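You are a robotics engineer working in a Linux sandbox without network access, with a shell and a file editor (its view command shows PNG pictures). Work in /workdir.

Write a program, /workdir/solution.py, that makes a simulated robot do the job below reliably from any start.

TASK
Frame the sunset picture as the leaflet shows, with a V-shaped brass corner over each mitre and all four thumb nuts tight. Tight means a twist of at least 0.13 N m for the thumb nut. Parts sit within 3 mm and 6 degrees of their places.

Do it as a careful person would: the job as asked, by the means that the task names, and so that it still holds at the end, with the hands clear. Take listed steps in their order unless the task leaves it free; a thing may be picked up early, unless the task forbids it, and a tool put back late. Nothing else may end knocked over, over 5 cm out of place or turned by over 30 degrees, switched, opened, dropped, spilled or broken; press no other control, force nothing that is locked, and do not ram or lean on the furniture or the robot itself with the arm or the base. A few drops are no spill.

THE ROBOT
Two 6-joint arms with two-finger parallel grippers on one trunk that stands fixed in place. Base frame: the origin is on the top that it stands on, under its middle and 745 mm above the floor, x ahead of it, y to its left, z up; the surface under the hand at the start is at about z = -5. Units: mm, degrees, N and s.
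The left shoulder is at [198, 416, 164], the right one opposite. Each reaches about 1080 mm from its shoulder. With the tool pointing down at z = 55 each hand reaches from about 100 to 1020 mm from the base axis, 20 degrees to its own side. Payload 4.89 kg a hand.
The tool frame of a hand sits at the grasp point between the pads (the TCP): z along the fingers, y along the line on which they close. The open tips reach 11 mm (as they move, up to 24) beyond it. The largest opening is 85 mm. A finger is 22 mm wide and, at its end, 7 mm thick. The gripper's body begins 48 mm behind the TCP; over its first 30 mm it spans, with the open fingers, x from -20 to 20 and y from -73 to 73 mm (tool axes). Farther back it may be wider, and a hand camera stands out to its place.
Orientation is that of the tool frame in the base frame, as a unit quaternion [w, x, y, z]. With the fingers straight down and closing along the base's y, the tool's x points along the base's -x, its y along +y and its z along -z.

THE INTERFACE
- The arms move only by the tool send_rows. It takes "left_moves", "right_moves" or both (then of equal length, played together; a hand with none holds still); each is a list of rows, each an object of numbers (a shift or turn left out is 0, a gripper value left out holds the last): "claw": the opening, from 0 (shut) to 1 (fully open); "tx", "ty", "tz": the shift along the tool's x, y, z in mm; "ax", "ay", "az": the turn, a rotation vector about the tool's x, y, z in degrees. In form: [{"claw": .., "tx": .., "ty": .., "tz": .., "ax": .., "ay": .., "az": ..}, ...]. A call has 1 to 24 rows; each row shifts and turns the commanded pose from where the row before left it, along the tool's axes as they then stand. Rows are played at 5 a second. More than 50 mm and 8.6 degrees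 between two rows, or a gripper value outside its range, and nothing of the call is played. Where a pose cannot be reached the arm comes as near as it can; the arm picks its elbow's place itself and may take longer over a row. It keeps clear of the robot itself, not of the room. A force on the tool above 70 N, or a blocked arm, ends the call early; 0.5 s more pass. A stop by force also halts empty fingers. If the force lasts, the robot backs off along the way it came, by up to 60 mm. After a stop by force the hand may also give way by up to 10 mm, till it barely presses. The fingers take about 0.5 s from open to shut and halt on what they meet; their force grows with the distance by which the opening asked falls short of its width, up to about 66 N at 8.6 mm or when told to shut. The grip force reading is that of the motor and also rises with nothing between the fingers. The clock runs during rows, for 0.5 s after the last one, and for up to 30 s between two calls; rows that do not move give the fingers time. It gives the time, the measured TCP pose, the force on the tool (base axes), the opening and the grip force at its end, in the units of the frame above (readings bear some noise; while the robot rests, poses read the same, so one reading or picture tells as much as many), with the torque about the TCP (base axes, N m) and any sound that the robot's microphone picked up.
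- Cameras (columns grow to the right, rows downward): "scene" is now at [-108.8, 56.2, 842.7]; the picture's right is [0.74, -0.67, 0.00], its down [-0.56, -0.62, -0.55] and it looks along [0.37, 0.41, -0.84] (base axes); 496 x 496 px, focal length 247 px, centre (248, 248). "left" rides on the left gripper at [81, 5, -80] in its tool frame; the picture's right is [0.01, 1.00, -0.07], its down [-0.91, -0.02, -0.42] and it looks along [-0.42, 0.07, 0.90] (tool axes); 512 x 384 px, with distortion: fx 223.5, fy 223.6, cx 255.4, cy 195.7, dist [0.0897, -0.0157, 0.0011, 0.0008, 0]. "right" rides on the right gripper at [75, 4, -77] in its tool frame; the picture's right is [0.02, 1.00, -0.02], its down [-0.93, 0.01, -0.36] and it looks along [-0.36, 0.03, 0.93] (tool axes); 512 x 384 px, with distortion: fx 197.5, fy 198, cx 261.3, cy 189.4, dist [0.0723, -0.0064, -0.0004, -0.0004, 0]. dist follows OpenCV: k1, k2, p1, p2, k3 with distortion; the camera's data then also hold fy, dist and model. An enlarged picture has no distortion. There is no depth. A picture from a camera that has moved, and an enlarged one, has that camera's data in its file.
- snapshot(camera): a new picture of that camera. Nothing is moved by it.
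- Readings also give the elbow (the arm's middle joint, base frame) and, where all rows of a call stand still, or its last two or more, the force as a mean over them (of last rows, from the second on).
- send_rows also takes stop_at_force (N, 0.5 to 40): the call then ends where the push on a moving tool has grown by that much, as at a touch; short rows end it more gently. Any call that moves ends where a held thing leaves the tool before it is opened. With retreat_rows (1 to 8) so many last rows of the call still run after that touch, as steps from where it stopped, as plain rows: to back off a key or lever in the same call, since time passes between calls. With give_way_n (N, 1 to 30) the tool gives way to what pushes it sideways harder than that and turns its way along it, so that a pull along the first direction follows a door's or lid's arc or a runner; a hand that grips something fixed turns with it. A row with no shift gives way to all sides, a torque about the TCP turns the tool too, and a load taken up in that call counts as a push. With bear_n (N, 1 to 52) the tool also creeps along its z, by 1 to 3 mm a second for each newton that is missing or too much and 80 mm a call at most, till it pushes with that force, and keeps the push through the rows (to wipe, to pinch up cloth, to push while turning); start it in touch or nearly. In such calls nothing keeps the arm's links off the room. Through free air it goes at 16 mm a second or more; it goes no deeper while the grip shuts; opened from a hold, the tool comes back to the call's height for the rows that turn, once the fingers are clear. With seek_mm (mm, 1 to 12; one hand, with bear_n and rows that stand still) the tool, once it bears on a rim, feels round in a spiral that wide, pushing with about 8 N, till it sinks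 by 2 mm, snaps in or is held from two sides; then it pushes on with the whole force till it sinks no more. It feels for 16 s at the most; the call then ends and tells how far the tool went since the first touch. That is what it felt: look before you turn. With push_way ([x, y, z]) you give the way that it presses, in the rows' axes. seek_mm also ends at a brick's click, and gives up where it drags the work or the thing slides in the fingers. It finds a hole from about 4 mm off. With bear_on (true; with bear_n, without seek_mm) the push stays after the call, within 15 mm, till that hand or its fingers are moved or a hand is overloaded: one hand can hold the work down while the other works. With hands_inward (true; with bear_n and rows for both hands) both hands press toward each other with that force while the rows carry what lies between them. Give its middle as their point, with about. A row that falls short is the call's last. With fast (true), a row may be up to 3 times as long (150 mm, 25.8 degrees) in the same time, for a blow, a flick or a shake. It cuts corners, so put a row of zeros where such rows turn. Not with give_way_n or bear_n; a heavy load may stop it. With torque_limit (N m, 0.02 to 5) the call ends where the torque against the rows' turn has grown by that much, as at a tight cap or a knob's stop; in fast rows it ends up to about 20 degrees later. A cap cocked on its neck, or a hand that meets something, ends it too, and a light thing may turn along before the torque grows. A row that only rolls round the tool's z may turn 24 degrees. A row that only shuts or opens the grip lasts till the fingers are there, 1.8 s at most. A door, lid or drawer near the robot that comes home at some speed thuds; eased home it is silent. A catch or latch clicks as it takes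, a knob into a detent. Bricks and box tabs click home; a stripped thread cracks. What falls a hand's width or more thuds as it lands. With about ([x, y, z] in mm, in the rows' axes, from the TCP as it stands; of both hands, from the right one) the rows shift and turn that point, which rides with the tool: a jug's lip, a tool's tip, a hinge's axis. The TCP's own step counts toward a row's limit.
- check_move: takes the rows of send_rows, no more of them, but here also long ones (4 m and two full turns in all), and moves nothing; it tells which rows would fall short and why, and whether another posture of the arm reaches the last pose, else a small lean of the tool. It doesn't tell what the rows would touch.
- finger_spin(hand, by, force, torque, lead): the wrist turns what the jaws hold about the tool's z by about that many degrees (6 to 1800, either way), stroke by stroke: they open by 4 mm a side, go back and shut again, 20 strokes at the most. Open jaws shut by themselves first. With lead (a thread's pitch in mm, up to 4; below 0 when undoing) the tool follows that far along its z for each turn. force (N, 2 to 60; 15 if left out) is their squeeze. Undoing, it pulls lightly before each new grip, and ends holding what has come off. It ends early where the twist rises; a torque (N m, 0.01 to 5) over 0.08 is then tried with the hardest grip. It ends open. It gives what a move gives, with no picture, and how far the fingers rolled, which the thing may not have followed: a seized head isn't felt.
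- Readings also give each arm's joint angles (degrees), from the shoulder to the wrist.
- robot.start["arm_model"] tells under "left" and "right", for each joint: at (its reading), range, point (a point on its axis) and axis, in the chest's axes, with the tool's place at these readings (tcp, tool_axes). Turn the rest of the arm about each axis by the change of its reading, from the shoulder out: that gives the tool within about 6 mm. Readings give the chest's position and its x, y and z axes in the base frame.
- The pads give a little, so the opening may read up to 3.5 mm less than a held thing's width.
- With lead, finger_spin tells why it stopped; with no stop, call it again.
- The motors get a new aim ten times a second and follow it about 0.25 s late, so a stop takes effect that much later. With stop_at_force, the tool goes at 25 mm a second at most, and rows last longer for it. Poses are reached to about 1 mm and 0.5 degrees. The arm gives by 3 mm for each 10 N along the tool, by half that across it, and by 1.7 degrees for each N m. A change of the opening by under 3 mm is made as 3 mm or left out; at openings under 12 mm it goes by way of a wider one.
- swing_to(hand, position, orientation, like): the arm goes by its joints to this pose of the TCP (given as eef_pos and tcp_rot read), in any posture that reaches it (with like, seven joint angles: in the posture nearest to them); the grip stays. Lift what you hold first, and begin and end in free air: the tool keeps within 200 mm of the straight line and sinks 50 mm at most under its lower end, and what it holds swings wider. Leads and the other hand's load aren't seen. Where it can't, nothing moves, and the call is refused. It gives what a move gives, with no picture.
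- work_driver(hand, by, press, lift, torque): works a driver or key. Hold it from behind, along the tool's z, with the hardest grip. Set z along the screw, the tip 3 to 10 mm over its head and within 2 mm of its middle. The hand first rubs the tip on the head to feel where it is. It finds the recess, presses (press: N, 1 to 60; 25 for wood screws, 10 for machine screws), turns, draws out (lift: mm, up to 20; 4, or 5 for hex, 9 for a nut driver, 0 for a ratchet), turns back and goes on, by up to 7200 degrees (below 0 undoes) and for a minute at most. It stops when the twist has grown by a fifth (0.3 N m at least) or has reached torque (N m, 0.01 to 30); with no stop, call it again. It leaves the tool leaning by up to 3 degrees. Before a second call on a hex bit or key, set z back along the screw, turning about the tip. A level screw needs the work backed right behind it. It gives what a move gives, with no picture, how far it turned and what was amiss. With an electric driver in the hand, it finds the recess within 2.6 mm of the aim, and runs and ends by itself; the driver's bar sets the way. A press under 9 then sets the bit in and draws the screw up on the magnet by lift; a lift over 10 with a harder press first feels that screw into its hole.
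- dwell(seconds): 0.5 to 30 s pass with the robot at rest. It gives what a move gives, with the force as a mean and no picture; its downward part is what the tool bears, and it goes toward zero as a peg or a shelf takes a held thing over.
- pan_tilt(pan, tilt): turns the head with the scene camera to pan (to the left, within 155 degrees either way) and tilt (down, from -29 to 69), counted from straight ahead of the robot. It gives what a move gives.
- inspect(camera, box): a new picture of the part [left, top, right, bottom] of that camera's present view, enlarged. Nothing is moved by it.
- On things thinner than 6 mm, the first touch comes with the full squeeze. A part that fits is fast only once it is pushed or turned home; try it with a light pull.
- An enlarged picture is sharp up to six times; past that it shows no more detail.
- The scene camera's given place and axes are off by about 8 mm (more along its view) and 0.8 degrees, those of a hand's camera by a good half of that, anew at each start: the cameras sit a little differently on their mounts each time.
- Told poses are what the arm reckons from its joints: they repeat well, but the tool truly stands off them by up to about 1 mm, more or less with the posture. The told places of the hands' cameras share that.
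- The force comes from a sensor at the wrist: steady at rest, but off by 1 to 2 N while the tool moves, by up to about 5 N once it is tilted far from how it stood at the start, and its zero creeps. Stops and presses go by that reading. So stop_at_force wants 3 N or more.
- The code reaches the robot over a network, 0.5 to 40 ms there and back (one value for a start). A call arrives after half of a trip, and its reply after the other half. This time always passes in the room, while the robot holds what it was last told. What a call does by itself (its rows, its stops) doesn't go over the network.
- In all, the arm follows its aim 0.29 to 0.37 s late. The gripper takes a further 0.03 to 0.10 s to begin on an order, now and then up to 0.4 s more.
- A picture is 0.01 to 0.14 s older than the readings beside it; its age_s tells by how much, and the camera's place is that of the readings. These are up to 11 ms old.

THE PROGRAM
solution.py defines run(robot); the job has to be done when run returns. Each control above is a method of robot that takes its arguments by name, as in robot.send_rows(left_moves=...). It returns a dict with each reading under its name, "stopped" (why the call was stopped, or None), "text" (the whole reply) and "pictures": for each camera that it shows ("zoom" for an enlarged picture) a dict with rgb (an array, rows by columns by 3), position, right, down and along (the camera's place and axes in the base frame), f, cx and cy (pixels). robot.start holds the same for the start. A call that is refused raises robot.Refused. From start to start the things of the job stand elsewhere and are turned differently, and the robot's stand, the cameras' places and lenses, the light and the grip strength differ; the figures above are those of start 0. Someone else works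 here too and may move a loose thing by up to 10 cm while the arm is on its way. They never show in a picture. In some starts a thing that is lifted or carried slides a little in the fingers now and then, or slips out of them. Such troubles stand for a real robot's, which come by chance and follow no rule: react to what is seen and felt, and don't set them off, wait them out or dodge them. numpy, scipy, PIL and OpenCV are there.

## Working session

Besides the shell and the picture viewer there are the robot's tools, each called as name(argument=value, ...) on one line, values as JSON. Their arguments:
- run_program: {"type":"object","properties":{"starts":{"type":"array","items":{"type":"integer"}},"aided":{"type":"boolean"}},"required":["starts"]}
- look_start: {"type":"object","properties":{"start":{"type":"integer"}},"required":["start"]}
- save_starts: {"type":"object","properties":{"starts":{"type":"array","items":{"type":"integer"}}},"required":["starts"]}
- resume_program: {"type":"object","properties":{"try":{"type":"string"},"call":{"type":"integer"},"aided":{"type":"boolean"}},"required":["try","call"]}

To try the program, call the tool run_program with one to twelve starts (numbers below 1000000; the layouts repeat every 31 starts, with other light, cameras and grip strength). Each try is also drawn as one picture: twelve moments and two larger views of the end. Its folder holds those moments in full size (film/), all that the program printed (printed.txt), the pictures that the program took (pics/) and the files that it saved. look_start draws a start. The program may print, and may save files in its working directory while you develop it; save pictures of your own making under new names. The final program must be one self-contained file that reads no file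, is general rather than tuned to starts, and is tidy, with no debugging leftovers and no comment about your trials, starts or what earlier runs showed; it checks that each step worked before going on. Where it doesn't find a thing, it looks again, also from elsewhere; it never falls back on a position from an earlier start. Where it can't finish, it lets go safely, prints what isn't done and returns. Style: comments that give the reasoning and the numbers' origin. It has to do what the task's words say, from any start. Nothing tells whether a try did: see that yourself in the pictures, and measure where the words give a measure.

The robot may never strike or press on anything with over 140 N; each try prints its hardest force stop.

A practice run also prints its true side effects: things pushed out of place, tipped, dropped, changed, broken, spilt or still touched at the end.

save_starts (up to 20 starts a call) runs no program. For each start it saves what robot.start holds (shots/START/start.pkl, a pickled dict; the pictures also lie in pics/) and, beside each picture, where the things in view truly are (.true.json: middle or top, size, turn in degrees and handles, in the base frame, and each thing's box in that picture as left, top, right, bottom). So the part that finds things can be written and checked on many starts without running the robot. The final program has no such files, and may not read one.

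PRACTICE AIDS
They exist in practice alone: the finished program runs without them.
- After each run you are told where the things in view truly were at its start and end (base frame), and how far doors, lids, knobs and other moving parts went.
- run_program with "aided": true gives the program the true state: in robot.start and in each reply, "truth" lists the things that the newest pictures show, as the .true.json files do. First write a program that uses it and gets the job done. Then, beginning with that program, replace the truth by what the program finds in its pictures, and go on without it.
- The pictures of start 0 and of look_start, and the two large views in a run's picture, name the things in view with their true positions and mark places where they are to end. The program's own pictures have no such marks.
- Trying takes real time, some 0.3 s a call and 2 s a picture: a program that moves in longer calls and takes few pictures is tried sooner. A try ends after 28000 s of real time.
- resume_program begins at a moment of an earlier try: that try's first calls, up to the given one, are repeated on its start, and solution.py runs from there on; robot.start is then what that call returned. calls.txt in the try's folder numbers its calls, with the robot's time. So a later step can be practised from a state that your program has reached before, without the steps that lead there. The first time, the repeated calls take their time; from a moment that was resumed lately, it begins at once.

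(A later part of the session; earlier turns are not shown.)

```bash
cd /workdir && cat src/g_survey.py src/h_sheets.py
```

```text
# ---------------------------------------------------------------------------------------------------------------------
# Looking round, and measuring the panel and the hand cameras against each other

def find_leaflet(cell):
    """Finds the leaflet roughly, from high up and close to the left arm's base, where nothing can be in the way."""
    arm = cell.left
    for each in (cell.left, cell.right):
        cell.draw_in(each)
    pictures = [Picture(cell.call('snapshot', camera='scene')['pictures']['scene'], hidden=cell.arm_bodies())]
    for azimuth in np.array([20, -35]) - 10 * cell.attempt:
        cell.travel(arm, lying(*arm.chain.base[:2], PARKED[1], azimuth) @ shift(x=PARKED[0]) @ turn('y', -15) @ DOWN)
        pictures.append(cell.look(arm))
        pictures[-1].hidden = cell.arm_bodies(arm)
    places = leaflet_places(cell, pictures)
    log('leaflet', places[0][0], P(places[0][1]))
    if not places or places[0][0] < 0.3:  # look-alikes reach 0.27
        raise Trouble('the leaflet is not in sight')
    cell.leaflet = places[0][1]
    cell.choose_parking()


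def survey(cell):
    """Pictures of the whole mat from a row of places 420 mm up. Each survey takes another row, to see behind things."""
    arm, yaw = cell.left, yaw_of(cell.leaflet)
    cell.change_to(arm)
    x, aside = ((-230, 0), (-370, 90), (-200, -70))[cell.surveys % 3]
    cell.surveys += 1
    pictures = []
    for y in range(-380, 600, 235):
        point = apply(cell.leaflet, [x, y + aside, 0])
        heading = cell.heading(arm, point)  # the picture's long side goes across the mat; far places are seen at a slant
        pictures += cell.view(arm, point, 420, directions_of((yaw + 90, yaw - 90), (10, -8))
                              + directions_of((heading, heading + 180), (0, -12, 25, -25, -35)))
    if not pictures:
        raise Trouble('no view of the mat can be reached')
    return pictures


def get_ready(cell):
    """Finds leaflet and panel, calibrates the left camera, and notes where the parts are."""
    if cell.leaflet is None:
        find_leaflet(cell)
    pictures = survey(cell)
    for _, pose in leaflet_places(cell, pictures)[:1]:
        pose, half, share = fit_leaflet(pictures, pose)
        log('leaflet', P(pose), half, share)
        if share > 0.6:
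            cell.leaflet, cell.leaflet_half = pose, half + 5
    panels = []
    for cell.scale in (0.94, 1.0, 1.06):  # kits differ in size by some percent
        panels += [(mark, Part('panel', pose, cell.scale)) for mark, pose in candidates(cell, pictures, 'panel')[:1]]
    if not panels or best_first(panels)[0][0] < 0.15:
        raise Trouble('the back panel is not in sight')
    cell.panel = best_first(panels)[0][1]
    cell.scale = cell.panel.scale
    calibrate(cell, cell.left)
    for picture in pictures:
        picture.pose = picture.told @ motion(cell.left.camera_error)
    take_stock(cell, pictures)


def take_stock(cell, pictures):
    """Replaces what was known of the loose parts by what these pictures show."""
    cell.parts = cell.seated(*ORDER) + cell.loose('pane')
    if not cell.seated('picture'):
        found = picture_candidates(cell, pictures)
        if not found:
            raise Trouble('the picture is not in sight')
        log('   seen picture', P(found[0][1]), found[0][0])
        note_picture(cell, found[0][1])
    cell.carry = CARRY
    for kind in LOOKS:
        if kind in ORDER and cell.free_seats(kind):
            cell.parts += detect(cell, pictures, kind)[:len(cell.free_seats(kind))]


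def note_picture(cell, pose):
    """The pane hardly shows. Until the rack has been seen whole, the arms reckon with one on either side."""
    cell.parts = [part for part in cell.parts if part.kind not in ('picture', 'pane')]
    cell.parts += [Part(kind, pose @ shift(z=side * SLOT_GAP * cell.scale), cell.scale)
                   for kind, side in (('picture', 0), ('pane', -1), ('pane', 1))]
    cell.slot = pose[:3, 3]
    cell.choose_parking()


def frame_outline(cell):
    """The edges that show where the panel is, in its frame: its own, and those of the parts that cover them."""
    outline = cell.panel.outline
    for rail in cell.seated(*RAIL_HALF):
        outline = outline[apply(inverse(rail.seat), outline.points)[:, 1] < -RAIL_IN * cell.scale - 8]
    for rail in cell.seated(*RAIL_HALF):  # without their mitres; the sheets keep them at the outer end of their play
        edges = rail.outline
        outline += edges[(np.abs(edges.outward[:, 1]) > 0.99) | (edges.wall[:, 2] == 0)].moved(rail.seat @ shift(y=0.4))
    for corner in cell.seated('corner'):  # seen at a slant, it hides the rails' edges beside it too
        outline = outline[corner.distance(apply(cell.panel.pose, outline.points), axes=2) > 11]
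        outline += corner.outline.moved(corner.seat)
    return outline


def calibrate(cell, arm):
    """Finds how the hand's camera truly sits, together with the panel's pose and, the first time, its height and scale.

    Turned views fix the camera's place across the tool, leaning ones its place along it, near and far ones the scale."""
    centre, carry, pictures = cell.panel.pose[:3, 3], cell.carry, []
    for yaw, lean, height in ((0, 8, 400), (-90, 10, 190), (0, 12, 190), (0, -15, 220), (0, 35, 220), (90, 35, 220),
                              (90, -15, 220), (90, 10, 190), (170, 10, 200)):
        yaws = cell.heading(arm, centre) + yaw + np.array([0, -20, 20, 180])
        pictures += cell.view(arm, centre, height, directions_of(yaws, (lean, lean / 2)))
        if pictures:
            cell.carry = CARRY  # from the first view on, the hand stays over the panel
    cell.carry = carry
    if len(pictures) < 4:
        raise Trouble(f'the {arm.name} arm reaches too few views of the panel')
    first = not cell.other(arm).calibrated
    nominal, guess = frame_outline(cell).scaled(1 / cell.scale), cell.panel.pose

    def outline_at(numbers):
        return nominal.scaled(numbers[10], numbers[11]).moved(guess @ lying(*numbers[6:10]))

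    # A wide search can end on the edge of the mount instead of the panel's, so a narrow one is made as well.
    spread = [5, 5, 5, 0.5, 0.5, 0.5, 8, 8, 6 if first else 0.3, 3, 0.03 if first else 1e-4, 0.05]
    fits = [fit_edges(pictures, outline_at, [0] * 10 + [cell.scale, 0], spread, (widest, 0.6 * widest, 6, 4, 2, 1.2, 1),
                      camera_at=lambda picture, numbers: picture.told @ motion(numbers[:6])) for widest in (16, 9)]
    numbers, share = max(fits, key=lambda fit: fit[1])
    log('calibration', arm.name, len(pictures), numbers, share)
    if share < 0.7:
        raise Trouble(f'the {arm.name} camera could not be measured against the panel')
    arm.camera_error, arm.calibrated = numbers[:6], True
    if first:
        cell.scale = cell.panel.scale = numbers[10]
        cell.set_panel(guess @ lying(*numbers[6:10]))
        cell.table = cell.leaflet[2, 3] = cell.panel.pose[2, 3] - PANEL[2] * cell.scale


def measure_panel(cell, pictures, guess, reaches):
    """Fits the frame's edges; True if they lie where the pictures have edges."""
    nuts = [body for nut in cell.seated('nut') for body in Part('nut', guess @ nut.seat, cell.scale).bodies()]
    pose, share = fit_pose(pictures, frame_outline(cell), guess, (4, 4, 1e-3, 1e-3, 1e-3, 2), reaches, hidden=nuts,
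                           tolerance=0.7 * reaches[-1])
    log('panel', six_of(inverse(cell.panel.pose) @ pose)[[0, 1, 5]], share)
    if share > 0.62:  # a panel that has slid along two of its sides still fits by half
        cell.set_panel(pose)
    return share > 0.62


def find_panel_again(cell, arm):
    old = cell.panel.pose
    pictures = cell.view(arm, old[:3, 3], 400)
    for _, pose in candidates(cell, pictures, 'panel', old[:3, 3])[:4]:
        if measure_panel(cell, pictures, pose @ turn('z', 180 * (apart(old, pose)[1] > 90)), (12, 7, 4, 2)):
            return pictures
    raise Trouble('the back panel is not where it was')


# ---------------------------------------------------------------------------------------------------------------------
# Taking up, pressing home and letting go

def take_up(cell, arm, part, width, opening):
    """Shuts the fingers on a part and lifts it. The pads give by up to 3.5 mm; empty fingers get where they are told."""
    def holds():
        return max(opening + 1.2, width - 3.5) < arm.opening < width + 2.5

    arm.grip(opening)
    log('grip', part.kind, arm.opening, width)
    if not holds():
        raise Trouble(f'the fingers missed the {part.kind}')
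    arm.source, arm.load = arm.aim, apply(inverse(arm.aim) @ part.pose, part.hull())
    cell.parts.remove(part)
    arm.rise(40)
    if not holds():
        raise Trouble(f'the {part.kind} slipped from the fingers')


def ease_home(arm, height, force, radii, slack):
    """Wiggles in growing circles until the tool is within `slack` of this height. True if it gets there."""
    for radius in radii:
        arm.wiggle(radius, force)
        log('wiggle', radius, arm.pose[2, 3] - height, arm.force)
        if arm.pose[2, 3] < height + slack:
            return True
    return False


def note_seated(cell, part, seat):
    part.seat, part.pose = seat, cell.panel.pose @ seat
    cell.parts.append(part)


def check_sheet(cell, arm, part, places):
    """Feels with shut fingers, at the first of these places that is in reach, that a sheet lies flat between the pins.

    One that hangs on a pin's tip is rubbed about until it drops: the pads hold it better than the pin does."""
    top = THICKNESS[part.kind] * part.scale
    tools = [part.pose @ lying(*place, top + tip_reach(0), yaw) @ DOWN for place in places for yaw in (0, 90, 180, 270)]
    tools.sort(key=lambda tool: apart(tool, arm.aim)[1] > 100)
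    for tool in itertools.islice((tool for tool in tools if cell.ease(arm, [tool, shift(z=50) @ tool]) > 3), 1):
        cell.travel(arm, shift(z=36) @ tool, opening=0)
        arm.lower(shift(z=-5) @ tool, force=3)
        height = arm.pose[2, 3] - tool[2, 3]
        log('touch', part.kind, height)
        flat = height < 2 or ease_home(arm, tool[2, 3], 5, (0.5, 2.5, 4.5, 7, 10), 2)
        arm.rise(40)
        if not flat:
            raise Trouble(f'the {part.kind} does not lie flat')


def let_go(cell, arm):
    """Puts what the hand still holds back where it was taken, or else straight down, and lifts the hand clear."""
    arm.play([arm.aim] * 2)
    if len(arm.load) and arm.reading('grip_force') > 5 and arm.opening > 1.2:
        try:
            cell.travel(arm, shift(z=25) @ arm.source)
        except NoWay:
            print('There is no way back, so the part is set down here.')
        arm.lower(cell.raised(arm, shift(z=-500) @ arm.aim, -3))
    arm.load = NOTHING
    if cell.raised(arm, arm.aim, 230)[2, 3] > arm.aim[2, 3]:
        arm.grip(min(85, arm.opening + 10))
        arm.rise(60)


# ---------------------------------------------------------------------------------------------------------------------
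# Picture and pane. They stand upright and can only be held by their top edge, but the gripper is too thick to lay them
# flat. So the foot is set down against the far pins, and the sheet is let down leaning on the lower finger.

SLANT = 55.0  # degrees from the level; the wrist then stays well over the table
BITE = 18.0  # of the fingers over the top edge
OVERHANG = 58.0  # of the sheet's end toward the camera, which stands 75 to 81 out and so sees the foot's corner


def edge_grip(part, end, overhang=OVERHANG):
    """The tool's pose on a sheet's top (+y) edge, near its +x or -x end."""
    a, b = np.array(SHEET) * part.scale
    thickness = THICKNESS[part.kind] * part.scale
    return (shift(end * (a - overhang), b - BITE + tip_reach(thickness), thickness / 2)
            @ turn('x', 90) @ turn('z', 90 - 90 * end))


def turned_over(part):
    return part.pose @ shift(z=THICKNESS[part.kind] * part.scale) @ turn('y', 180)


def tipped(part, place, angle, gap):
    """A sheet's pose when it is tipped up about its -y edge, that edge being `gap` short of its place."""
    b = SHEET[1] * part.scale
    return place @ shift(y=gap - b) @ turn('x', angle) @ shift(y=b)


def look_at_picture(cell, arm):
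    """Finds the picture anew from either side, and which side is printed: the back is of one plain tone."""
    if not cell.loose('picture'):
        take_stock(cell, survey(cell))
    part = cell.loose('picture')[0]
    top, yaw, pictures = apply(part.pose, [0, SHEET[1], 0]), yaw_of(part.pose), []
    for side in (-1, 1):
        yaws = sorted(yaw + np.array([0, 180]), key=lambda each: -np.cos(np.radians(each - yaw_of(arm.aim @ DOWN))))
        pictures += cell.view(arm, top + side * 85 * part.pose[:3, 2], 210,
                              directions_of([*yaws, yaw + 90 * side, yaw - 90 * side], (10, -10, 30, -30)))
    found = picture_candidates(cell, pictures, top)
    if not found or found[0][0] < 0.3 * trust(cell, 'picture', found[0][1]):
        raise cell.forget(part, 'is not where it seemed to be')
    log('picture', P(found[0][1]), found[0][0])
    note_picture(cell, found[0][1])
    part, printed = cell.loose('picture')[0], 0
    inside = ground_grid(part.pose, np.arange(-70, 71, 5.0), np.arange(-45, 46, 5.0))
    for picture in pictures:
        tones, seen = sample(picture, tones_of(cell, picture), inside)
        if seen.any():  # the warmth scatters by 0.25 or more over the sunset, by under 0.05 over the back
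            printed += apply(inverse(part.pose), picture.place)[2] * seen.mean() * (tones[seen, 1].std() - 0.13)
    log('printed', printed)
    if printed < 0:
        part.pose = turned_over(part)
    return part


def look_at_pane(cell):
    """The pane is found by the rack, which shows through it: it stands in the slot in which the picture did not."""
    s = cell.scale
    pictures = cell.view(cell.left, np.r_[cell.slot[:2], cell.table], 360)
    found = [(mark, pose) for mark, pose in candidates(cell, pictures, 'rack', cell.slot)
             if np.linalg.norm(pose[:2, 3] - cell.slot[:2]) < 90]
    if not found or found[0][0] < 0.08:
        raise Trouble('the rack is not in sight')
    log('rack', P(found[0][1]), found[0][0])
    slots = [found[0][1] @ shift(0, (side * SLOT_GAP + THICKNESS['pane']) / 2 * s, (SLOT_FLOOR + SHEET[1]) * s) @ turn('x', 90)
             for side in (-1, 1)]
    part = Part('pane', max(slots, key=lambda pose: np.linalg.norm(pose[:3, 3] - cell.slot)), s)
    cell.parts = [other for other in cell.parts if other.kind != 'pane'] + [part]
    cell.choose_parking()
    return part


def plan_sheet(cell, arm, part):
    """The side of the sheet that goes up, the end at which to hold it, and the way round in which to lay it."""
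    plans = []
    sides = [part.pose] + [turned_over(part)] * (part.kind == 'pane')
    for pose, end, seat in itertools.product(sides, (1, -1), seats_of(part.kind, part.scale)[0]):
        grip, place = edge_grip(part, end), cell.panel.pose @ seat
        laying = [tipped(part, place, angle, 3) @ grip for angle in (90, 70, SLANT)]
        laying.append(shift(*(apply(place, [0, SHEET[1] * part.scale, 0]) - apply(laying[-1], [0, 0, 24]))) @ laying[-1])
        laying = [shift(z=45) @ laying[0] @ shift(x=-35), *laying, laying[-1] @ shift(z=-50)]
        eases = cell.ease(arm, [shift(z=BITE + 25) @ pose @ grip]), cell.ease(arm, laying)
        plans.append((min(eases) + 0.01 * sum(eases), pose, end, seat))
    log('plans', [round(plan[0]) for plan in plans])
    plans = [plan for plan in best_first(plans) if plan[0] > 0]
    if not plans:
        raise Trouble(f'the {part.kind} cannot be brought to the panel')
    return plans[cell.attempt % len(plans)][1:]


def foot_corner(picture, tool, part):
    """How far from the tool's axis the held sheet's foot ends, or None if that doesn't show.

    The camera sees the sheet edge-on, as a wedge whose tip is this corner; the background there has to be plain."""
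    depth = tip_reach(3) - BITE + 2 * SHEET[1] * part.scale
    xs, ys = OVERHANG + np.arange(-26, 22, 0.25), np.arange(-3, 3.1, 0.25)
    strips = cv2.blur(picture.colours(picture.project(ground_grid(tool @ shift(z=depth), xs, ys))[0]), (1, 9))[4:-4]
    DEBUG.append(strips)
    slope = 4 * np.linalg.norm(gaussian_filter1d(strips, 2, axis=1, order=1), axis=2).max(0)  # grey levels a mm
    peaks = np.flatnonzero((slope == maximum_filter(slope, 9)) & (slope > max(8, 0.4 * slope.max())))
    log('peaks', xs[peaks], slope[peaks], np.median(slope), slope.max())
    return xs[peaks[-1]] if len(peaks) else None


def let_down(arm, part, place):
    """Opens the fingers and lowers the leaning sheet on the lower one, which then draws out from under it."""
    length, thickness = 2 * SHEET[1] * part.scale, THICKNESS[part.kind] * part.scale
    opening = 38.0  # the upper finger then clears the sheet when it lies flat
    way, normal = (apply(turn('x', angle), [0, 1, 0]) for angle in (SLANT, SLANT + 90))
    start = arm.aim

    def tool_at(angle, gap, bite):
        edge = apply(tipped(part, np.eye(4), angle, gap), [0, length / 2, 0])
        pose = inverse(place) @ start
        pose[1:3, 3] = (edge + (tip_reach(opening) - bite) * way + opening / 2 * normal)[1:]
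        return place @ pose

    arm.load = NOTHING
    arm.play([start] * 3, opening)
    first = SLANT - np.degrees((opening - thickness) / 2 / length)
    # The foot slides on to the far pins as the sheet comes down; the near edge passes the pins' tips at 10 degrees.
    arm.play([tool_at(angle, thickness * np.sin(np.radians(angle)), np.interp(angle, (7, 20, first), (6, 12, BITE - 2)))
              for angle in np.r_[np.linspace(first, 16, 9)[1:], 13, 11, 9, 7]])
    arm.lower(tool_at(2, 0, 5), force=3)
    arm.play([shift(*(out * place[:3, 1] + [0, 0, 1])) @ arm.aim for out in range(0, 11, 2)])
    arm.line(arm.aim @ shift(z=-50))


def lay_sheet(cell, kind):
    arm, s = cell.left, cell.scale  # the rack stands at the kit's left end
    cell.change_to(arm)
    if not cell.seated(kind):
        part = look_at_picture(cell, arm) if kind == 'picture' else look_at_pane(cell)
        part.pose, end, seat = plan_sheet(cell, arm, part)
        grip = edge_grip(part, end)
        cell.travel(arm, shift(z=BITE + 25) @ part.pose @ grip, opening=30)
        if arm.lower(part.pose @ grip, force=5, step=5):
            raise Trouble(f'the fingers met something over the {kind}')
        take_up(cell, arm, part, THICKNESS[kind] * s, 0)

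        # Held here, the foot's corner shows against the plain panel, or the plain bar of the mount.
        for _ in range(2):
            cell.travel(arm, shift(z=45) @ tipped(part, cell.panel.pose @ seat, 90, 13.5 * s) @ grip @ shift(x=-35))
            picture = cell.look(arm)
            if measure_panel(cell, [picture], cell.panel.pose, (5, 3, 1.5)):
                break
            find_panel_again(cell, arm)
        else:
            raise Trouble('the back panel cannot be measured')
        corner = apply(arm.pose @ inverse(grip), [end * SHEET[0] * s, -SHEET[1] * s, 0])
        overhang = foot_corner(cell.enlarge(arm, picture, corner, 25), arm.pose, part)
        grip, place = edge_grip(part, end, overhang or OVERHANG), cell.panel.pose @ seat

        gap = THICKNESS[kind] * s * np.sin(np.radians(SLANT)) + 1
        goal = tipped(part, place, SLANT, gap) @ grip
        arm.play([shift(z=45) @ tipped(part, place, angle, gap + 25) @ grip for angle in np.linspace(90, SLANT, 7)[1:]])
        arm.settle(goal @ shift(z=-45))
        arm.lower(goal @ shift(z=4), force=3)
        short = -(inverse(goal) @ arm.pose)[2, 3]
        log('foot short', short)
        if short > 8:
            raise Trouble(f'the foot of the {kind} met something')
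        let_down(arm, part, place)
        note_seated(cell, part, seat)
        cell.choose_parking()
    check_sheet(cell, arm, cell.seated(kind)[0], [(0, 30), (0, -30), (50, 0), (-50, 0)])
```

```bash
cd /workdir && cat src/i_flat.py src/j_nuts.py
```

```text
# ---------------------------------------------------------------------------------------------------------------------
# The parts that lie flat: they are taken from above and lowered straight onto their seats

HOVER = 55.0  # a carried part's underside over the panel, clear of the studs
ENGAGED = 6.2  # a nut's height over its seat when its thread meets the stud's; on top of the stud it is 9.5


def grip_width(part):
    return {**BAR, 'corner': 2 * LEG_HALF, 'nut': 2 * NUT_RADIUS}.get(part.kind, RAIL_OUT + RAIL_IN) * part.scale


def grips_of(part, lean):
    """The tool's poses on a part, each with a cost. Near a base or the leaflet the tool has to lean; it does so about
    the line on which the fingers close, and by 30 degrees at most toward the camera, which would get too low."""
    s, kind, width = part.scale, part.kind, grip_width(part)
    if kind in BAR:  # across a side, best the middle of a long one; the tips reach a little under it
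        low, (a, b) = {'spacer': -1.0, 'mount': -2.0}[kind], np.array(SHEET) * s - width / 2
        places = [(turn('z', yaw) @ shift(x, b), abs(x) / 20) for yaw in (0, 180) for x in (0, -30, 30)]
        places += [(turn('z', yaw) @ shift(y=a), 3) for yaw in (90, 270)]
    elif kind in RAIL_HALF:  # by its lip, so that the inner finger stays over the pane
        low = (RAIL_HEIGHT - RAIL_LIP) * s + 1.5
        places = [(shift(x, (RAIL_OUT - RAIL_IN) / 2 * s), abs(x) / 5) for x in (0, -20, 20)]
    elif kind == 'corner':  # across a leg
        low, out = -0.3, LEG_HALF * s + 17 + abs(lean) / 10
        places = [(lying(-out, 0, 0, 180), 0), (lying(0, -out, 0, 270), 0)]
    else:
        low, places = 3.5, [(turn('z', yaw), 0) for yaw in range(0, 180, 45)]
    grips = []
    for (place, cost), yaw, angle in itertools.product(places, (0, 180), {lean, -lean} - {-45}):
        sin, cos = np.sin(np.radians(angle)), np.cos(np.radians(angle))  # the 22 mm wide tips then hold with a corner
        tips = shift(-11 * cos * angle / 45, 0, low + 11 * abs(sin)) @ turn('y', angle)
        hidden = 3 * (kind == 'corner' and yaw == 180)  # the knee then lies behind the fingers, for the camera
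        grips.append((place @ turn('z', yaw) @ tips @ shift(z=tip_reach(width)) @ DOWN, cost + hidden + lean / 3))
    return grips


def hand_room(cell, part, tool):
    """How near the opened fingers (22 mm wide, 7 mm thick at the end, then spreading) and the camera get to other parts."""
    opening = grip_width(part) + 10
    profile = [(0, 0), (7, 0), (9, 10), (12, 22), (16, 36), (28, 48), (38, 62)]
    fingers = [(x, side * (opening / 2 + out), tip_reach(opening) - up)
               for x in (-11, -4, 4, 11) for side in (-1, 1) for out, up in profile]
    points = apply(tool, np.r_[fingers, box_corners((60, -34, -124), (108, 39, -76))])
    return min(other.distance(points).min() for other in [cell.panel, *cell.parts] if other is not part)


def plan_flat(cell, part):
    """The arm, grip and seat for a part, chosen so that the others of its kind can also get to a seat.

    Room beyond 12 mm earns nothing, so a plain grip by the arm that is at work wins wherever it will do."""
    seats = cell.free_seats(part.kind)
    parts = [part, *(other for other in cell.loose(part.kind) if other is not part)][:len(seats)]
    best = {}
    for lean in (0, 15, 30, 45):
        for arm in (cell.left, cell.right):
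            putting = {}  # a round nut gives the same few tool poses again and again

            def put_ease(seat):
                tool = cell.panel.pose @ seat @ grip
                key = (tool.round(1) + 0).tobytes()
                if key not in putting:
                    putting[key] = cell.ease(arm, [tool, shift(z=45) @ tool], apply(inverse(grip), part.hull()))
                return putting[key]

            for grip, cost in grips_of(part, lean):
                cost += 2 * (arm is not cell.working) + 2 * (not arm.calibrated)
                for i, each in enumerate(parts):
                    tool = each.pose @ grip
                    take = min(cell.ease(arm, [tool, shift(z=70) @ tool]), 4 * hand_room(cell, each, tool))
                    for j, turns in enumerate(seats if take > 0 else []):
                        seat = max(turns, key=put_ease)
                        mark = min(take, put_ease(seat), 12) + 0.01 * (take + put_ease(seat)) - cost
                        if put_ease(seat) > 0 and mark > best.get((i, j), [-99])[0]:
                            best[i, j] = mark, arm, grip, seat
        orders = [order for order in itertools.permutations(range(len(seats)), len(parts)) if (0, order[0]) in best]
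        marks = {order: [best.get(pair, [-50])[0] for pair in enumerate(order)] for order in orders}
        order = max(orders, key=lambda order: sum(marks[order]), default=None)
        if order and min(marks[order]) > 12 - (lean + 15) / 3:  # more lean could not do better
            break
    if not order:
        raise cell.forget(part, 'cannot be brought to a seat')
    log('plan', part.kind, best[0, order[0]][1].name, 'lean', round(tilt_of(best[0, order[0]][2])), np.array(marks[order]))
    return best[0, order[0]][1:]


def call_in(cell, arm):
    cell.change_to(arm)
    if not arm.calibrated:
        calibrate(cell, arm)


def measure_part(cell, arm, part, pictures, spread, reaches):
    """Refines a lying part's pose from pictures, the last one just taken. Returns the share of its edges that fit."""
    if part.kind in ('corner', 'nut'):
        pictures = [cell.enlarge(arm, pictures[-1], part.bodies(), 10)]
    if part.kind == 'nut':  # the gleams and shades on its dome are stronger than its edge, so only the material counts
        pictures[0].rgb = np.dstack([100 * brassiness(tones_of(cell, pictures[0]))] * 3)
    tip = spread if part.kind in BAR and len(pictures) > 1 else 1e-3  # these lie on bars, and may have tipped off one
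    height = spread / 4 if part.kind == 'corner' else tip  # their rest is 11 to 13 mm high
    pose, share = fit_pose(pictures, part.outline, part.pose,
                           (spread, spread, height, tip, tip, 1e-3 if part.kind == 'nut' else spread), reaches)
    log('measure', part.kind, six_of(inverse(part.pose) @ pose), share)
    part.pose = pose
    return share


def look_closely(cell, arm, part):
    """Finds a part anew from straight above; someone may have moved it since it was last seen."""
    for _ in range(3):
        pictures = []
        for aside in (-45, 45) if part.kind in BAR else (0,):
            pictures += cell.view(arm, part.centre + aside * part.pose[:3, 0], 240)
        found = detect(cell, pictures, part.kind, part.centre)[:len(cell.free_seats(part.kind))]
        if not found:
            break
        seen = min(found, key=lambda other: np.linalg.norm(other.centre - part.centre))
        moved = np.linalg.norm(seen.centre - part.centre) > 20
        if moved:
            cell.mistaken.append((part.kind, part.pose[:2, 3]))
        stale = [part] + [other for other in cell.loose(part.kind) if np.linalg.norm(other.centre - seen.centre) < 15]
        cell.parts, part = [seen] + [other for other in cell.parts if other not in stale], seen
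        if not moved:
            if measure_part(cell, arm, part, pictures, 4, (8, 5, 3, 1.5) if part.kind in BAR else (4, 2.5, 1.5)) > 0.5:
                return part
            break
    raise cell.forget(part, 'is not where it seemed to be')


def take_flat(cell, arm, part, grip):
    """Takes a part after a last look from just above it. Returns the grip as it came out."""
    width = grip_width(part)
    above, opening = {'corner': (25, 85), 'nut': (35, 50)}.get(part.kind, (50, width + 30))
    cell.travel(arm, shift(z=above) @ part.pose @ grip, opening)
    if measure_part(cell, arm, part, [cell.look(arm)], 2, (3, 1.5, 1)) < 0.5:
        raise Trouble(f'the {part.kind} has moved')
    tool = part.pose @ grip
    arm.line(shift(z=16) @ tool, opening=width + 10)
    if arm.lower(tool, step=4):
        if arm.pose[2, 3] > tool[2, 3] + 2.5:
            raise Trouble(f'the fingers met something beside the {part.kind}')
        arm.line(shift(z=0.3) @ arm.aim)
    grip = grip @ shift(*(inverse(tool) @ arm.pose)[:3, 3] * [1, 0, 1])  # the fingers centre the part
    take_up(cell, arm, part, width, width - 4 if part.kind in BAR else 0)  # card gets a light grip, of about 25 N
    return grip


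def from_tool(arm, picture):
    """The picture with its camera placed in the tool's frame, in which a held part stands still."""
    picture, back = copy.copy(picture), inverse(arm.pose)
    picture.pose, picture.hidden = back @ picture.pose, [apply(back, body) for body in picture.hidden]
    return picture


def centre_on_stud(cell, arm, picture, seat):
    """Rails and corners have play, so the aim is taken at the stud itself: a flat top 3 mm wide, with a 1 mm chamfer."""
    tip = pose = cell.panel.pose @ shift(*seat[:2, 3], STUD[2] * cell.scale)
    close = cell.enlarge(arm, picture, tip[:3, 3], 8)
    rings = (circle(0, 0, 0, 1.5, count=24) + circle(0, 0, -1, 2.5, count=40)).scaled(cell.scale)
    for steps in (np.arange(-3.5, 3.6, 0.25), np.arange(-0.3, 0.31, 0.1)):
        support, pose = best_supported([close], rings, [pose @ shift(x, y) for x in steps for y in steps])
    log('stud', (pose - tip)[:2, 3], support)
    DEBUG.append(('stud', close.call, tip, pose))
    if support > 0.3:
        cell.set_panel(shift(*(pose - tip)[:2, 3]) @ cell.panel.pose)


def aim_flat(cell, arm, part, grip, seat):
    """Carries a part over its seat, measuring the panel and the part in the fingers on the way. Returns the grip."""
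    hover, small, held = shift(z=HOVER * cell.scale - seat[2, 3]) @ seat @ grip, part.kind in ('corner', 'nut'), []
    camera = (hover @ arm.mount)[:3, 3]
    sight = (camera - hover[:3, 2] * (camera[2] - STUD[2] * cell.scale) / hover[2, 2])[:2]

    def look_at(place):
        stops = [cell.panel.pose @ shift(*share * (place - sight)) @ hover for share in (1, 0.7, 0.4, 0)]
        cell.travel(arm, next((stop for stop in stops if cell.ease(arm, [stop], arm.load) > 8), stops[-1]))
        part.pose = arm.pose @ inverse(grip)
        picture = cell.look(arm)
        held.append(from_tool(arm, cell.enlarge(arm, picture, part.bodies(), 8) if small else picture))
        picture.hidden += part.bodies()
        return picture

    # The hand first stops where its camera looks at the middle of the panel, and so sees edges all round.
    for _ in range(2):
        pictures = [look_at(np.clip(sight, (-65, -40), (65, 40))), look_at(seat[:2, 3] if small else sight)]
        if measure_panel(cell, pictures, cell.panel.pose, (4, 2.5, 1.5)):
            break
        find_panel_again(cell, arm)
    else:
        raise Trouble('the back panel cannot be measured')
    if small:
        centre_on_stud(cell, arm, pictures[1], seat)
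    cell.travel(arm, cell.panel.pose @ hover)
    # The pads fix the part across them, but it may have slid or turned along them; thin card may also droop.
    fingers = shift(z=tip_reach(arm.opening) - 3)
    turns = (1e-3,) * 3 if part.kind == 'nut' else (1.0 if part.kind in BAR else 0.1, 0.15, 0.15)
    outline = part.outline if part.kind == 'nut' else part.outline.solid()
    pose, share = fit_pose(held[-2:], outline, inverse(grip), (0.5, 0.3, 0.2, *turns), (2.5, 1.5, 1), frame=fingers)
    log('in hand', six_of(inverse(fingers) @ pose @ grip @ fingers), share)
    if share < 0.5:
        raise Trouble(f'the {part.kind} has shifted in the fingers')
    return inverse(pose)


def set_in(cell, arm, part, grip, seat):
    """Lowers a part onto its pins or its stud, and lets go once it is all the way down."""
    s, place = cell.scale, cell.panel.pose @ seat
    goal = shift(z=ENGAGED * s * (part.kind == 'nut')) @ place @ grip
    if part.kind in RAIL_HALF:
        # A rail goes down 7 mm outside its place and then in between its neighbours, before the pins reach its holes.
        out = 7 * place[:3, 1]
        arm.line(shift(*out + [0, 0, (STUD[2] + 3) * s]) @ goal)
        if not arm.lower(shift(*out + [0, 0, 16.5 * s]) @ goal):
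            arm.play([shift(*share * out + [0, 0, 16.5 * s]) @ goal for share in (0.7, 0.4, 0.2, 0, 0)])
    else:
        arm.settle(shift(z=(STUD[2] + 3) * s - seat[2, 3]) @ place @ grip)
    arm.lower(shift(z=-2) @ goal, step=2.5)
    log('short', arm.pose[2, 3] - goal[2, 3], arm.force)
    # Heights are known to about 1 mm, and whatever hangs on a pin or a stud is 3 mm too high at the least. With spacer and
    # mount, the finger tips touch down up to 2 mm before the part does.
    force, home = 4 if part.kind in (*BAR, 'nut') else 9, goal[2, 3] + 2 * (part.kind in BAR)
    if arm.pose[2, 3] > home + 0.8 and not ease_home(arm, home, force, (0.4, 1.2, 2.2, 3.2), 1.8):
        raise Trouble(f'the {part.kind} does not go down')
    arm.load = NOTHING
    arm.grip(grip_width(part) + 24)  # a part may cling to a pad: at this width the pins strip it off
    note_seated(cell, part, seat)
    arm.rise(35)


def check_seat(cell, arm, part):
    """Sees from above that a rail or a corner has stayed on its seat. A glare may hide it, so it gets a second look."""
    for point in (cell.panel.pose[:3, 3], part.centre):
        pictures = cell.view(arm, point, 230)
        if not measure_panel(cell, pictures, cell.panel.pose, (6, 3, 1.5)):
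            pictures = find_panel_again(cell, arm)
        pose, share = fit_pose(pictures, part.outline.solid(), part.pose, (1, 1, 1e-3, 1e-3, 1e-3, 1), (3, 2), tolerance=1.2)
        log('seat', part.kind, six_of(inverse(part.pose) @ pose)[[0, 1, 5]], share)
        if share > 0.45:
            return
    raise cell.forget(part, 'has not stayed on its seat')


def put_flat(cell, kind):
    if not cell.loose(kind):
        take_stock(cell, survey(cell))
    if not cell.loose(kind):
        raise Trouble(f'no {kind} is in sight')
    part = cell.loose(kind)[0]
    call_in(cell, plan_flat(cell, part)[0])
    part = look_closely(cell, cell.working, part)
    arm, grip, seat = plan_flat(cell, part)
    call_in(cell, arm)
    grip = take_flat(cell, arm, part, grip)
    grip = aim_flat(cell, arm, part, grip, seat)
    set_in(cell, arm, part, grip, seat)
    if kind in (*RAIL_HALF, 'corner'):
        check_seat(cell, arm, part)


def put_card(cell, kind):
    """Spacer or mount. The side that was held went down by feel; the far one could still hang on a pin."""
    if not cell.seated(kind):
        put_flat(cell, kind)
    arm, part = cell.working, cell.seated(kind)[0]
    a, b = (np.array(SHEET) - BAR[kind] / 2) * cell.scale
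    hand = apply(inverse(part.pose), arm.pose[:3, 3])[:2]
    check_sheet(cell, arm, part, sorted([(0, b), (0, -b), (a, 0), (-a, 0)], key=lambda place: hand @ place))


# ---------------------------------------------------------------------------------------------------------------------
# Tightening the nuts

# Under the hardest grip single readings of the twist scatter by 0.1 N m, so means count: the more readings, the nearer
# their mean may be to the 0.13 asked. From about 0.45 on the whole frame turns.
TIGHT = ((2, 0.4), (6, 0.24), (16, 0.18))


def over_stud(cell, place):
    """The tool on a stud's axis. With the tips 3.5 mm over the brass, the pads cover the nut on its whole way down."""
    return shift(*place[:3, 3]) @ shift(z=3.5 + tip_reach(2 * NUT_RADIUS * cell.scale)) @ DOWN


def stroke_range(cell, arm, tool, room=3):
    """The widest range of the last joint in which the hand can turn about the tool's axis, or None if that is small."""
    joints = arm.chain.solve(lying(*tool[:3, 3], cell.heading(arm, tool[:3, 3])) @ DOWN)
    if joints is None or 3 * arm.chain.slack(joints) < room:
        return None
    runs = [[]]
    for angle in range(-165, 166, 15):
        joints[5] = arm.chain.roll_sign * angle
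        if cell.clearance(arm, joints, parked=True) > room + 5:
            runs[-1].append(angle)
        else:
            runs.append([])
    run = max(runs, key=len)
    return (run[0], run[-1]) if len(run) > 7 else None


def twist(arm, room):
    """Turns on with the hardest grip, 2 degrees at a time. True once the nut is tight, False if it still runs freely."""
    zero, twists = arm.torque[2], []
    arm.grip(0)
    for _ in range(int(room / 2)):
        arm.play([arm.aim @ turn('z', 2)] * 2)
        twists.append(arm.torque[2] - zero)
        if any(len(twists) >= count and np.mean(twists[-count:]) > enough for count, enough in TIGHT):
            log('twists', np.array(twists))
            return True
        if len(twists) >= 16 and np.mean(twists[-8:]) < 0.04:
            break
    log('twists', np.array(twists))
    return False


def tighten(cell, nut):
    """Runs a nut down in strokes with a light grip, and then tightens it. It has about 8 turns to go."""
    width, tool = grip_width(nut), over_stud(cell, nut.pose)
    ranges = [(arm, stroke_range(cell, arm, tool)) for arm in (cell.working, cell.other(cell.working))]
    arm, span = next((pair for pair in ranges if pair[1]), (None, None))
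    if arm is None:
        raise Trouble('neither hand can turn this nut')
    call_in(cell, arm)
    joints = arm.chain.solve(lying(*tool[:3, 3], cell.heading(arm, tool[:3, 3])) @ DOWN)
    joints[5] = arm.chain.roll_sign * np.clip(arm.chain.roll_sign * arm.joints[5], *span)
    tool = arm.chain.forward(joints)
    cell.travel(arm, shift(z=30) @ tool, opening=width + 10)
    if arm.lower(tool, step=4) and arm.pose[2, 3] > tool[2, 3] + 2:
        raise Trouble('the fingers met something beside the nut')
    turned = 0
    while turned < 12 * 360 and not nut.tight:
        arm.roll(span[0], advance=round(arm.aim[2, 3] - tool[2, 3], 1))
        arm.grip(width - 2.5)
        if abs(arm.opening - width) > 1.7:
            raise cell.forget(nut, 'has left its stud')
        stiff = arm.roll(span[1], advance=1.2, torque_limit=0.08)  # the advance presses the nut into its thread
        turned += arm.chain.roll_sign * arm.joints[5] - span[0]
        log('stroke', round(turned), stiff, arm.opening, arm.force, arm.torque[2])
        arm.grip(width + 8)
        if stiff:
            arm.roll(span[0], advance=round(arm.aim[2, 3] - tool[2, 3], 1))
            nut.tight = twist(arm, min(span[1] - span[0], 120))
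            turned += arm.chain.roll_sign * arm.joints[5] - span[0]
            arm.grip(width + 8)
    arm.rise(45)
    if not nut.tight:
        raise Trouble('the nut does not get tight')


def slide_frame(cell):
    """Slides the frame by one of its rails, if a stud stands so close to a base that no hand can turn a nut on it."""
    studs = [turns[0] for turns in cell.free_seats('nut')]

    @functools.lru_cache(maxsize=None)
    def workable(x, y, z, room):
        return any(stroke_range(cell, arm, over_stud(cell, shift(x, y, z)), room) for arm in (cell.left, cell.right))

    def all_workable(pose, room, grid):
        return all(workable(*np.round((pose @ stud)[:2, 3] / grid) * grid, round((pose @ stud)[2, 3]), room) for stud in studs)

    if all_workable(cell.panel.pose, 6, 1):
        return
    pictures = find_panel_again(cell, cell.working)
    start = cell.panel.pose
    mat = Map(pictures, [likeness(tones_of(cell, picture), MAT) for picture in pictures], *search_area(cell, 0, start[:3, 3]), 4)
    things = mat.points[(mat.values < 0.5) & (cell.panel.distance(mat.points, axes=2) > 15)]
    moves = []
    for x, y, yaw in itertools.product(range(-140, 141, 10), range(-140, 141, 10), range(-24, 25, 8)):
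        moves.append((np.hypot(x, y) + abs(yaw), start @ lying(x, y, 0, yaw)))
    plans = []
    for cost, goal in sorted(moves, key=lambda move: move[0]):
        if plans and cost > -best_first(plans)[0][0]:
            break
        if all_workable(goal, 14, 5):
            swept = np.min([Part('panel', between(start, goal, share), cell.scale).distance(things, axes=2)
                            for share in (0.25, 0.5, 0.75, 1)], axis=0)
            for arm, rail in itertools.product((cell.working, cell.other(cell.working)), cell.seated(*RAIL_HALF)):
                for grip, extra in grips_of(rail, 0)[:2]:
                    if cell.ease(arm, [pose @ rail.seat @ grip for pose in (shift(z=40) @ start, start, goal)]) > 8:
                        extra += 20 * (arm is not cell.working) + 2 * (rail.kind == 'short rail')
                        plans.append((-cost - extra - 2 * np.sum(swept < 10), arm, rail, grip, goal))
    if not plans:
        raise Trouble('there is no place for the frame at which all its nuts can be turned')
    _, arm, rail, grip, goal = best_first(plans)[0]
    log('slide', best_first(plans)[0][0], arm.name, rail.kind, six_of(inverse(start) @ goal))
    call_in(cell, arm)
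    hold, width = rail.seat @ grip, grip_width(rail)
    cell.travel(arm, shift(z=25) @ start @ hold, opening=width + 10)
    if arm.lower(start @ hold) and arm.pose[2, 3] > (start @ hold)[2, 3] + 2.5:
        raise Trouble('the fingers met something beside the rail')
    arm.grip(0)
    hold, count = inverse(start) @ arm.aim, int(max(apart(start, goal)[0] / 4, apart(start, goal)[1] / 2)) + 1
    arm.play([between(start, goal, (i + 1) / count) @ hold for i in range(count)], stop_at_force=25)
    log('slid', arm.force, arm.torque)
    cell.set_panel(lying(*(arm.pose @ inverse(hold))[:2, 3], start[2, 3], yaw_of(arm.pose @ inverse(hold))))
    arm.grip(width + 8)
    arm.rise(40)
    find_panel_again(cell, arm)
    if not all_workable(cell.panel.pose, 6, 1):
        raise Trouble('the frame did not slide far enough')


def screw_on(cell):
    if all(nut.tight for nut in cell.seated('nut')):
        slide_frame(cell)
        put_flat(cell, 'nut')
    tighten(cell, cell.seated('nut')[-1])
```

```bash
cd /workdir && cat dev/sim.py dev/lay.py dev/simall.sh && cat dev/b.sh && cat dev/tail.py
```

```text
# kinematic dry run of the whole job with perfect perception: python3 dev/sim.py layouts...
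exec(open('/workdir/dev/lay.py').read()); exec(open('/workdir/src/z_main.py').read())
ATTEMPTS = 2
class Fake:
    class Refused(Exception): pass
    def __init__(self, n):
        self.world = W = mk(n); self.start = dict(W.robot.start); self.n = n; self.width = 0; self.rows = 0; self.worst = {}; self.step = ''; self.strokes = 0
        self.size = ([t['size'] for t in W.things if 'leaflet' in t['name']] or [[430, 196, 270]])[0]; W.leaflet_half = self.size[0] / 2
        self.q, self.aim = {}, {}
        for a in (W.left, W.right): self.aim[a.name] = a.pose; self.q[a.name] = a.chain.follow(a.pose, a.joints)
        self.open = dict(left=85, right=85)
    def note(self, key, v):
        if v < self.worst.get(key, (999,))[0]: self.worst[key] = (round(v), self.step)
    def send_rows(self, left_moves=None, right_moves=None, **kw):
        h = 'left' if left_moves else 'right'; W = self.world; a = getattr(W, h); b = W.other(a); c = a.chain; stopped = None
        theirs = b.chain.spheres(self.q[b.name])
        for row in left_moves or right_moves:
            self.rows += 1; self.aim[h] = self.aim[h] @ motion([row.get(k, 0) for k in ('tx', 'ty', 'tz', 'ax', 'ay', 'az')])
            if 'claw' in row: self.open[h] = max(85 * row['claw'], self.width)
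            q = c.follow(self.aim[h], self.q[h])
            if q is None or (q < c.range[:, 0]).any() or (q > c.range[:, 1]).any() or q[2] > 158.8 or q[1] < -58: self.aim[h] = c.forward(self.q[h]); stopped = f'limit {q}'; break
            self.q[h] = q; S = c.spheres(q)
            self.note('leaflet', np.min(W.leaflet_distance(S) - c.radii))
            for p in W.loose('picture', 'pane'): self.note('sheet', np.min((p.distance(S) - c.radii)[c.swings & (c.link < 5)]))
            self.note('arm', np.min(np.linalg.norm(S[:, None] - theirs, axis=2) - c.radii[:, None] - b.chain.radii))
        if 'torque_limit' in kw: stopped = 'asked'
        T = self.aim[h]; x, y, z, w = Rotation.from_matrix(T[:3, :3]).as_quat(); j = np.zeros(7); j[c.used] = self.q[h]
        return {'stopped': stopped, 'text': '', 'time': self.rows / 5, h + '_eef_pos': T[:3, 3], h + '_tcp_rot': [w, x, y, z], h + '_joint angles': j, h + '_opening': self.open[h], h + '_grip_force': 50}
    def snapshot(self, camera): return {'pictures': {camera: None}}
class Picture:
    def __init__(self, *a, **k): self.hidden = []; self.told = self.pose = np.eye(4); self.place = np.array([0, 5000 * (-1) ** FLIP, 0]); self.call = 0
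Cell.look = lambda self, arm: Picture(); Cell.enlarge = lambda *a: Picture(); Cell.arm_bodies = lambda *a: []
_view = Cell.view
def view(self, arm, point, *a):
    r = _view(self, arm, point, *a)
    if not r: R.blind.append(R.step + arm.name[0])
    return r
Cell.view = view
def leaflet_places(cell, pictures): return [(1, R.world.leaflet.copy())]
def fit_leaflet(pictures, pose): return pose, R.world.leaflet_half, 1
def candidates(cell, pictures, kind, near=None, *a):
    if not pictures: return []
    if kind == 'panel': return [(1, (cell.panel or R.world.panel).pose)]
    if kind == 'rack': return [(1, R.rack)]
    return [(1, p.pose) for p in R.world.loose(kind)]
def picture_candidates(cell, pictures, near=None): return [(1, p.pose) for p in R.world.loose('picture')] if pictures else []
def fit_edges(pictures, at, start, *a, **k): n = np.array(start, float); n[10] = R.world.scale; return n, 1
def fit_pose(pictures, outline, pose, *a, **k): return pose, float(len(pictures) > 0)
def tones_of(*a): return np.zeros((2, 2, 3))
def sample(p, im, points): return np.ones((*points.shape[:2], 3)), np.ones(points.shape[:2], bool)
def foot_corner(*a): return None
def centre_on_stud(*a): pass
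def twist(*a): return True
class Map:
    def __init__(self, pictures, images, frame, half, step):
        self.points = ground_grid(frame, *(np.arange(-h, h, step) for h in half)); d = [p.distance(self.points, axes=2) for p in R.world.parts]
        d += [box_distance(self.points[..., :2] - a.chain.base[:2], -100, 100) for a in (R.world.left, R.world.right)]
        d += [box_distance(apply(inverse(lying(*t['centre'], t['yaw'])), self.points)[..., :2], -np.array(t['size'][:2]) / 2, np.array(t['size'][:2]) / 2) for t in R.world.things if any(w in t['name'] for w in ('rest', 'rack', 'leaflet'))]
        self.values = np.min(d, 0) > 0
_take_up, _tighten, _note = take_up, tighten, note_seated
def take_up(cell, arm, part, width, opening):
    R.width = width; R.world.parts.remove(min(R.world.loose(part.kind), key=lambda p: np.linalg.norm(p.centre - part.centre))); _take_up(cell, arm, part, width, opening); R.width = 0
def tighten(cell, nut): R.width = grip_width(nut); _tighten(cell, nut); R.width = 0
def print(text):
    if 'Trouble' in text: R.troubles.append(R.step + text[text.index(':'):])
def dry(n, flip=0, last=99):
    global R, FLIP, cell
    FLIP = flip; R = Fake(n); R.troubles, R.blind = [], []; t = time.time(); LOG.clear()
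    a, b = R.world.loose('picture', 'pane'); R.rack = lying(*(a.centre + b.centre)[:2] / 2, R.world.table, yaw_of(a.pose))
    have = {k: len(R.world.loose(k)) for k in ORDER}; cell = Cell(R); missing = ''
    for i, step in enumerate(STEPS[:last]):
        R.step = str(i); k = step[2] if len(step) > 2 else 'nut' if 'nut' in step[0] else None
        if k and not R.world.loose(k): missing += k[0]; continue
        if not carry_out(cell, *step): R.troubles.append('FAILED'); break
    R.step = 'end'; carry_out(cell, 'x', lambda cell: cell.park(cell.working))
    plans = [l.split() for l in LOG if ' plan ' in l][1::2]
    builtins.print(n, f'{time.time() - t:.0f}s', R.rows // 5, *[f'{k}={v[0]}@{v[1]}' for k, v in R.worst.items()], ''.join(w[w.index('lean') - 1][0] + w[w.index('lean') + 1].strip('0')[:1] for w in plans),
                   'slide' * any('slid' in l for l in LOG), missing and 'missing ' + missing, R.blind or '', list(dict.fromkeys(R.troubles)) or '', flush=True)
if sys.argv[0].endswith('sim.py'):
    for n in sys.argv[1:]:
        try: dry(int(n) % 31, int(n) // 31)
        except Exception: builtins.print(n, traceback.format_exc()[-160:].replace("\n", " "))
exec(open('/workdir/dev/off.py').read())
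def things_of(n):
    things=[]; src=[]
    for m in (n,n+31):
        for f in glob.glob(f'/workdir/shots/{m}/pics/*.true.json'):
            tr=json.load(open(f)); src.append(tr if isinstance(tr,list) else tr.get('things',tr))
    for f in glob.glob(f'/workdir/runs/026_start{n+62}/data.pkl')+glob.glob(f'/workdir/runs/024_start{n}/data.pkl'): src.append(pickle.load(open(f,'rb'))['things'])
    for tr in src:
        for t in tr:
            if not any(u['name']==t['name'] and np.linalg.norm(np.subtract(u['centre'],t['centre'])[:2])<25 for u in things): things.append(t)
    return things
def mk(n):
    class R: start=pickle.load(open(f'/workdir/shots/{n}/start.pkl','rb'))
    cell=Cell(R); cell.things=things_of(n)
    from_truth(cell,cell.things); cell.table=cell.panel.pose[2,3]-13*cell.scale; cell.carry=CARRY
    if cell.leaflet is None: cell.leaflet=leaflet_places(cell,[Picture(R.start['pictures']['scene'],hidden=cell.arm_bodies())])[0][1]
    cell.leaflet_half=220
    for a in (cell.left,cell.right):
        a.parking=a.chain.solve(lying(*a.chain.base[:2],PARKED[1],cell.heading(a,a.pose[:3,3]))@shift(x=PARKED[0])@DOWN)
    cell.choose_parking()
    return cell
#!/bin/bash
cd /workdir; export OMP_NUM_THREADS=1 OPENBLAS_NUM_THREADS=1
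(python3 dev/sim.py $(seq 0 2 ${1:-30}) > /tmp/sa.txt & python3 dev/sim.py $(seq 1 2 ${1:-30}) > /tmp/sb.txt; wait); sort -n /tmp/sa.txt /tmp/sb.txt | sed 's/leaflet=/L/; s/sheet=/S/; s/arm=/A/' | cut -c1-260
#!/bin/bash
# dev/b.sh [last step] [attempts] [resume dir] [resume step]
cd /workdir; { cat src/z_main.py dev/devlib.py dev/tail.py; echo "LAST = ${1:-99}"; echo "ATTEMPTS = ${2:-4}"; if [ -n "$3" ]; then echo "RESUME = ('$3', $4)"; grep "STEP $4\b" runs/$3/log.txt >&2; else echo "RESUME = None"; fi; } > dev/_m.py; ./build.sh dev/_m.py

def print(text):
    log(text)
    if not text.startswith('Done'): builtins.print(f'[{CALLS[0]}]', text[:150], flush=True)
def run(robot):
    global LOGFILE
    LOGFILE = True; index = -1
    try:
        if RESUME: cell = load(robot, f'/workdir/runs/{RESUME[0]}/state_{RESUME[1]}.pkl')
        else: cell = Cell(robot); START[0] = dict(robot.start, pictures={k: dict(v, rgb=None) for k, v in robot.start['pictures'].items()})
        for index, step in list(enumerate(STEPS))[RESUME[1] if RESUME else 0:LAST]:
            save(cell, index); log('STEP', index, step[0])
            if not carry_out(cell, *step): print(f'NOT DONE from step {index}'); break
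        else: save(cell, index + 1); log('STEP', index + 1)
        if cell.panel: cell.attempt = 0; cell.view(cell.working, cell.panel.pose[:3, 3], 230); log('final panel', P(cell.panel.pose), cell.scale)
        carry_out(cell, 'taking the hands clear', lambda cell: cell.park(cell.working))
    except Exception: builtins.print(traceback.format_exc()[-700:])
    builtins.print(f'end step {index} sim {NOW[0]:.0f} real {time.time() - T0:.0f}')
    dump()
```

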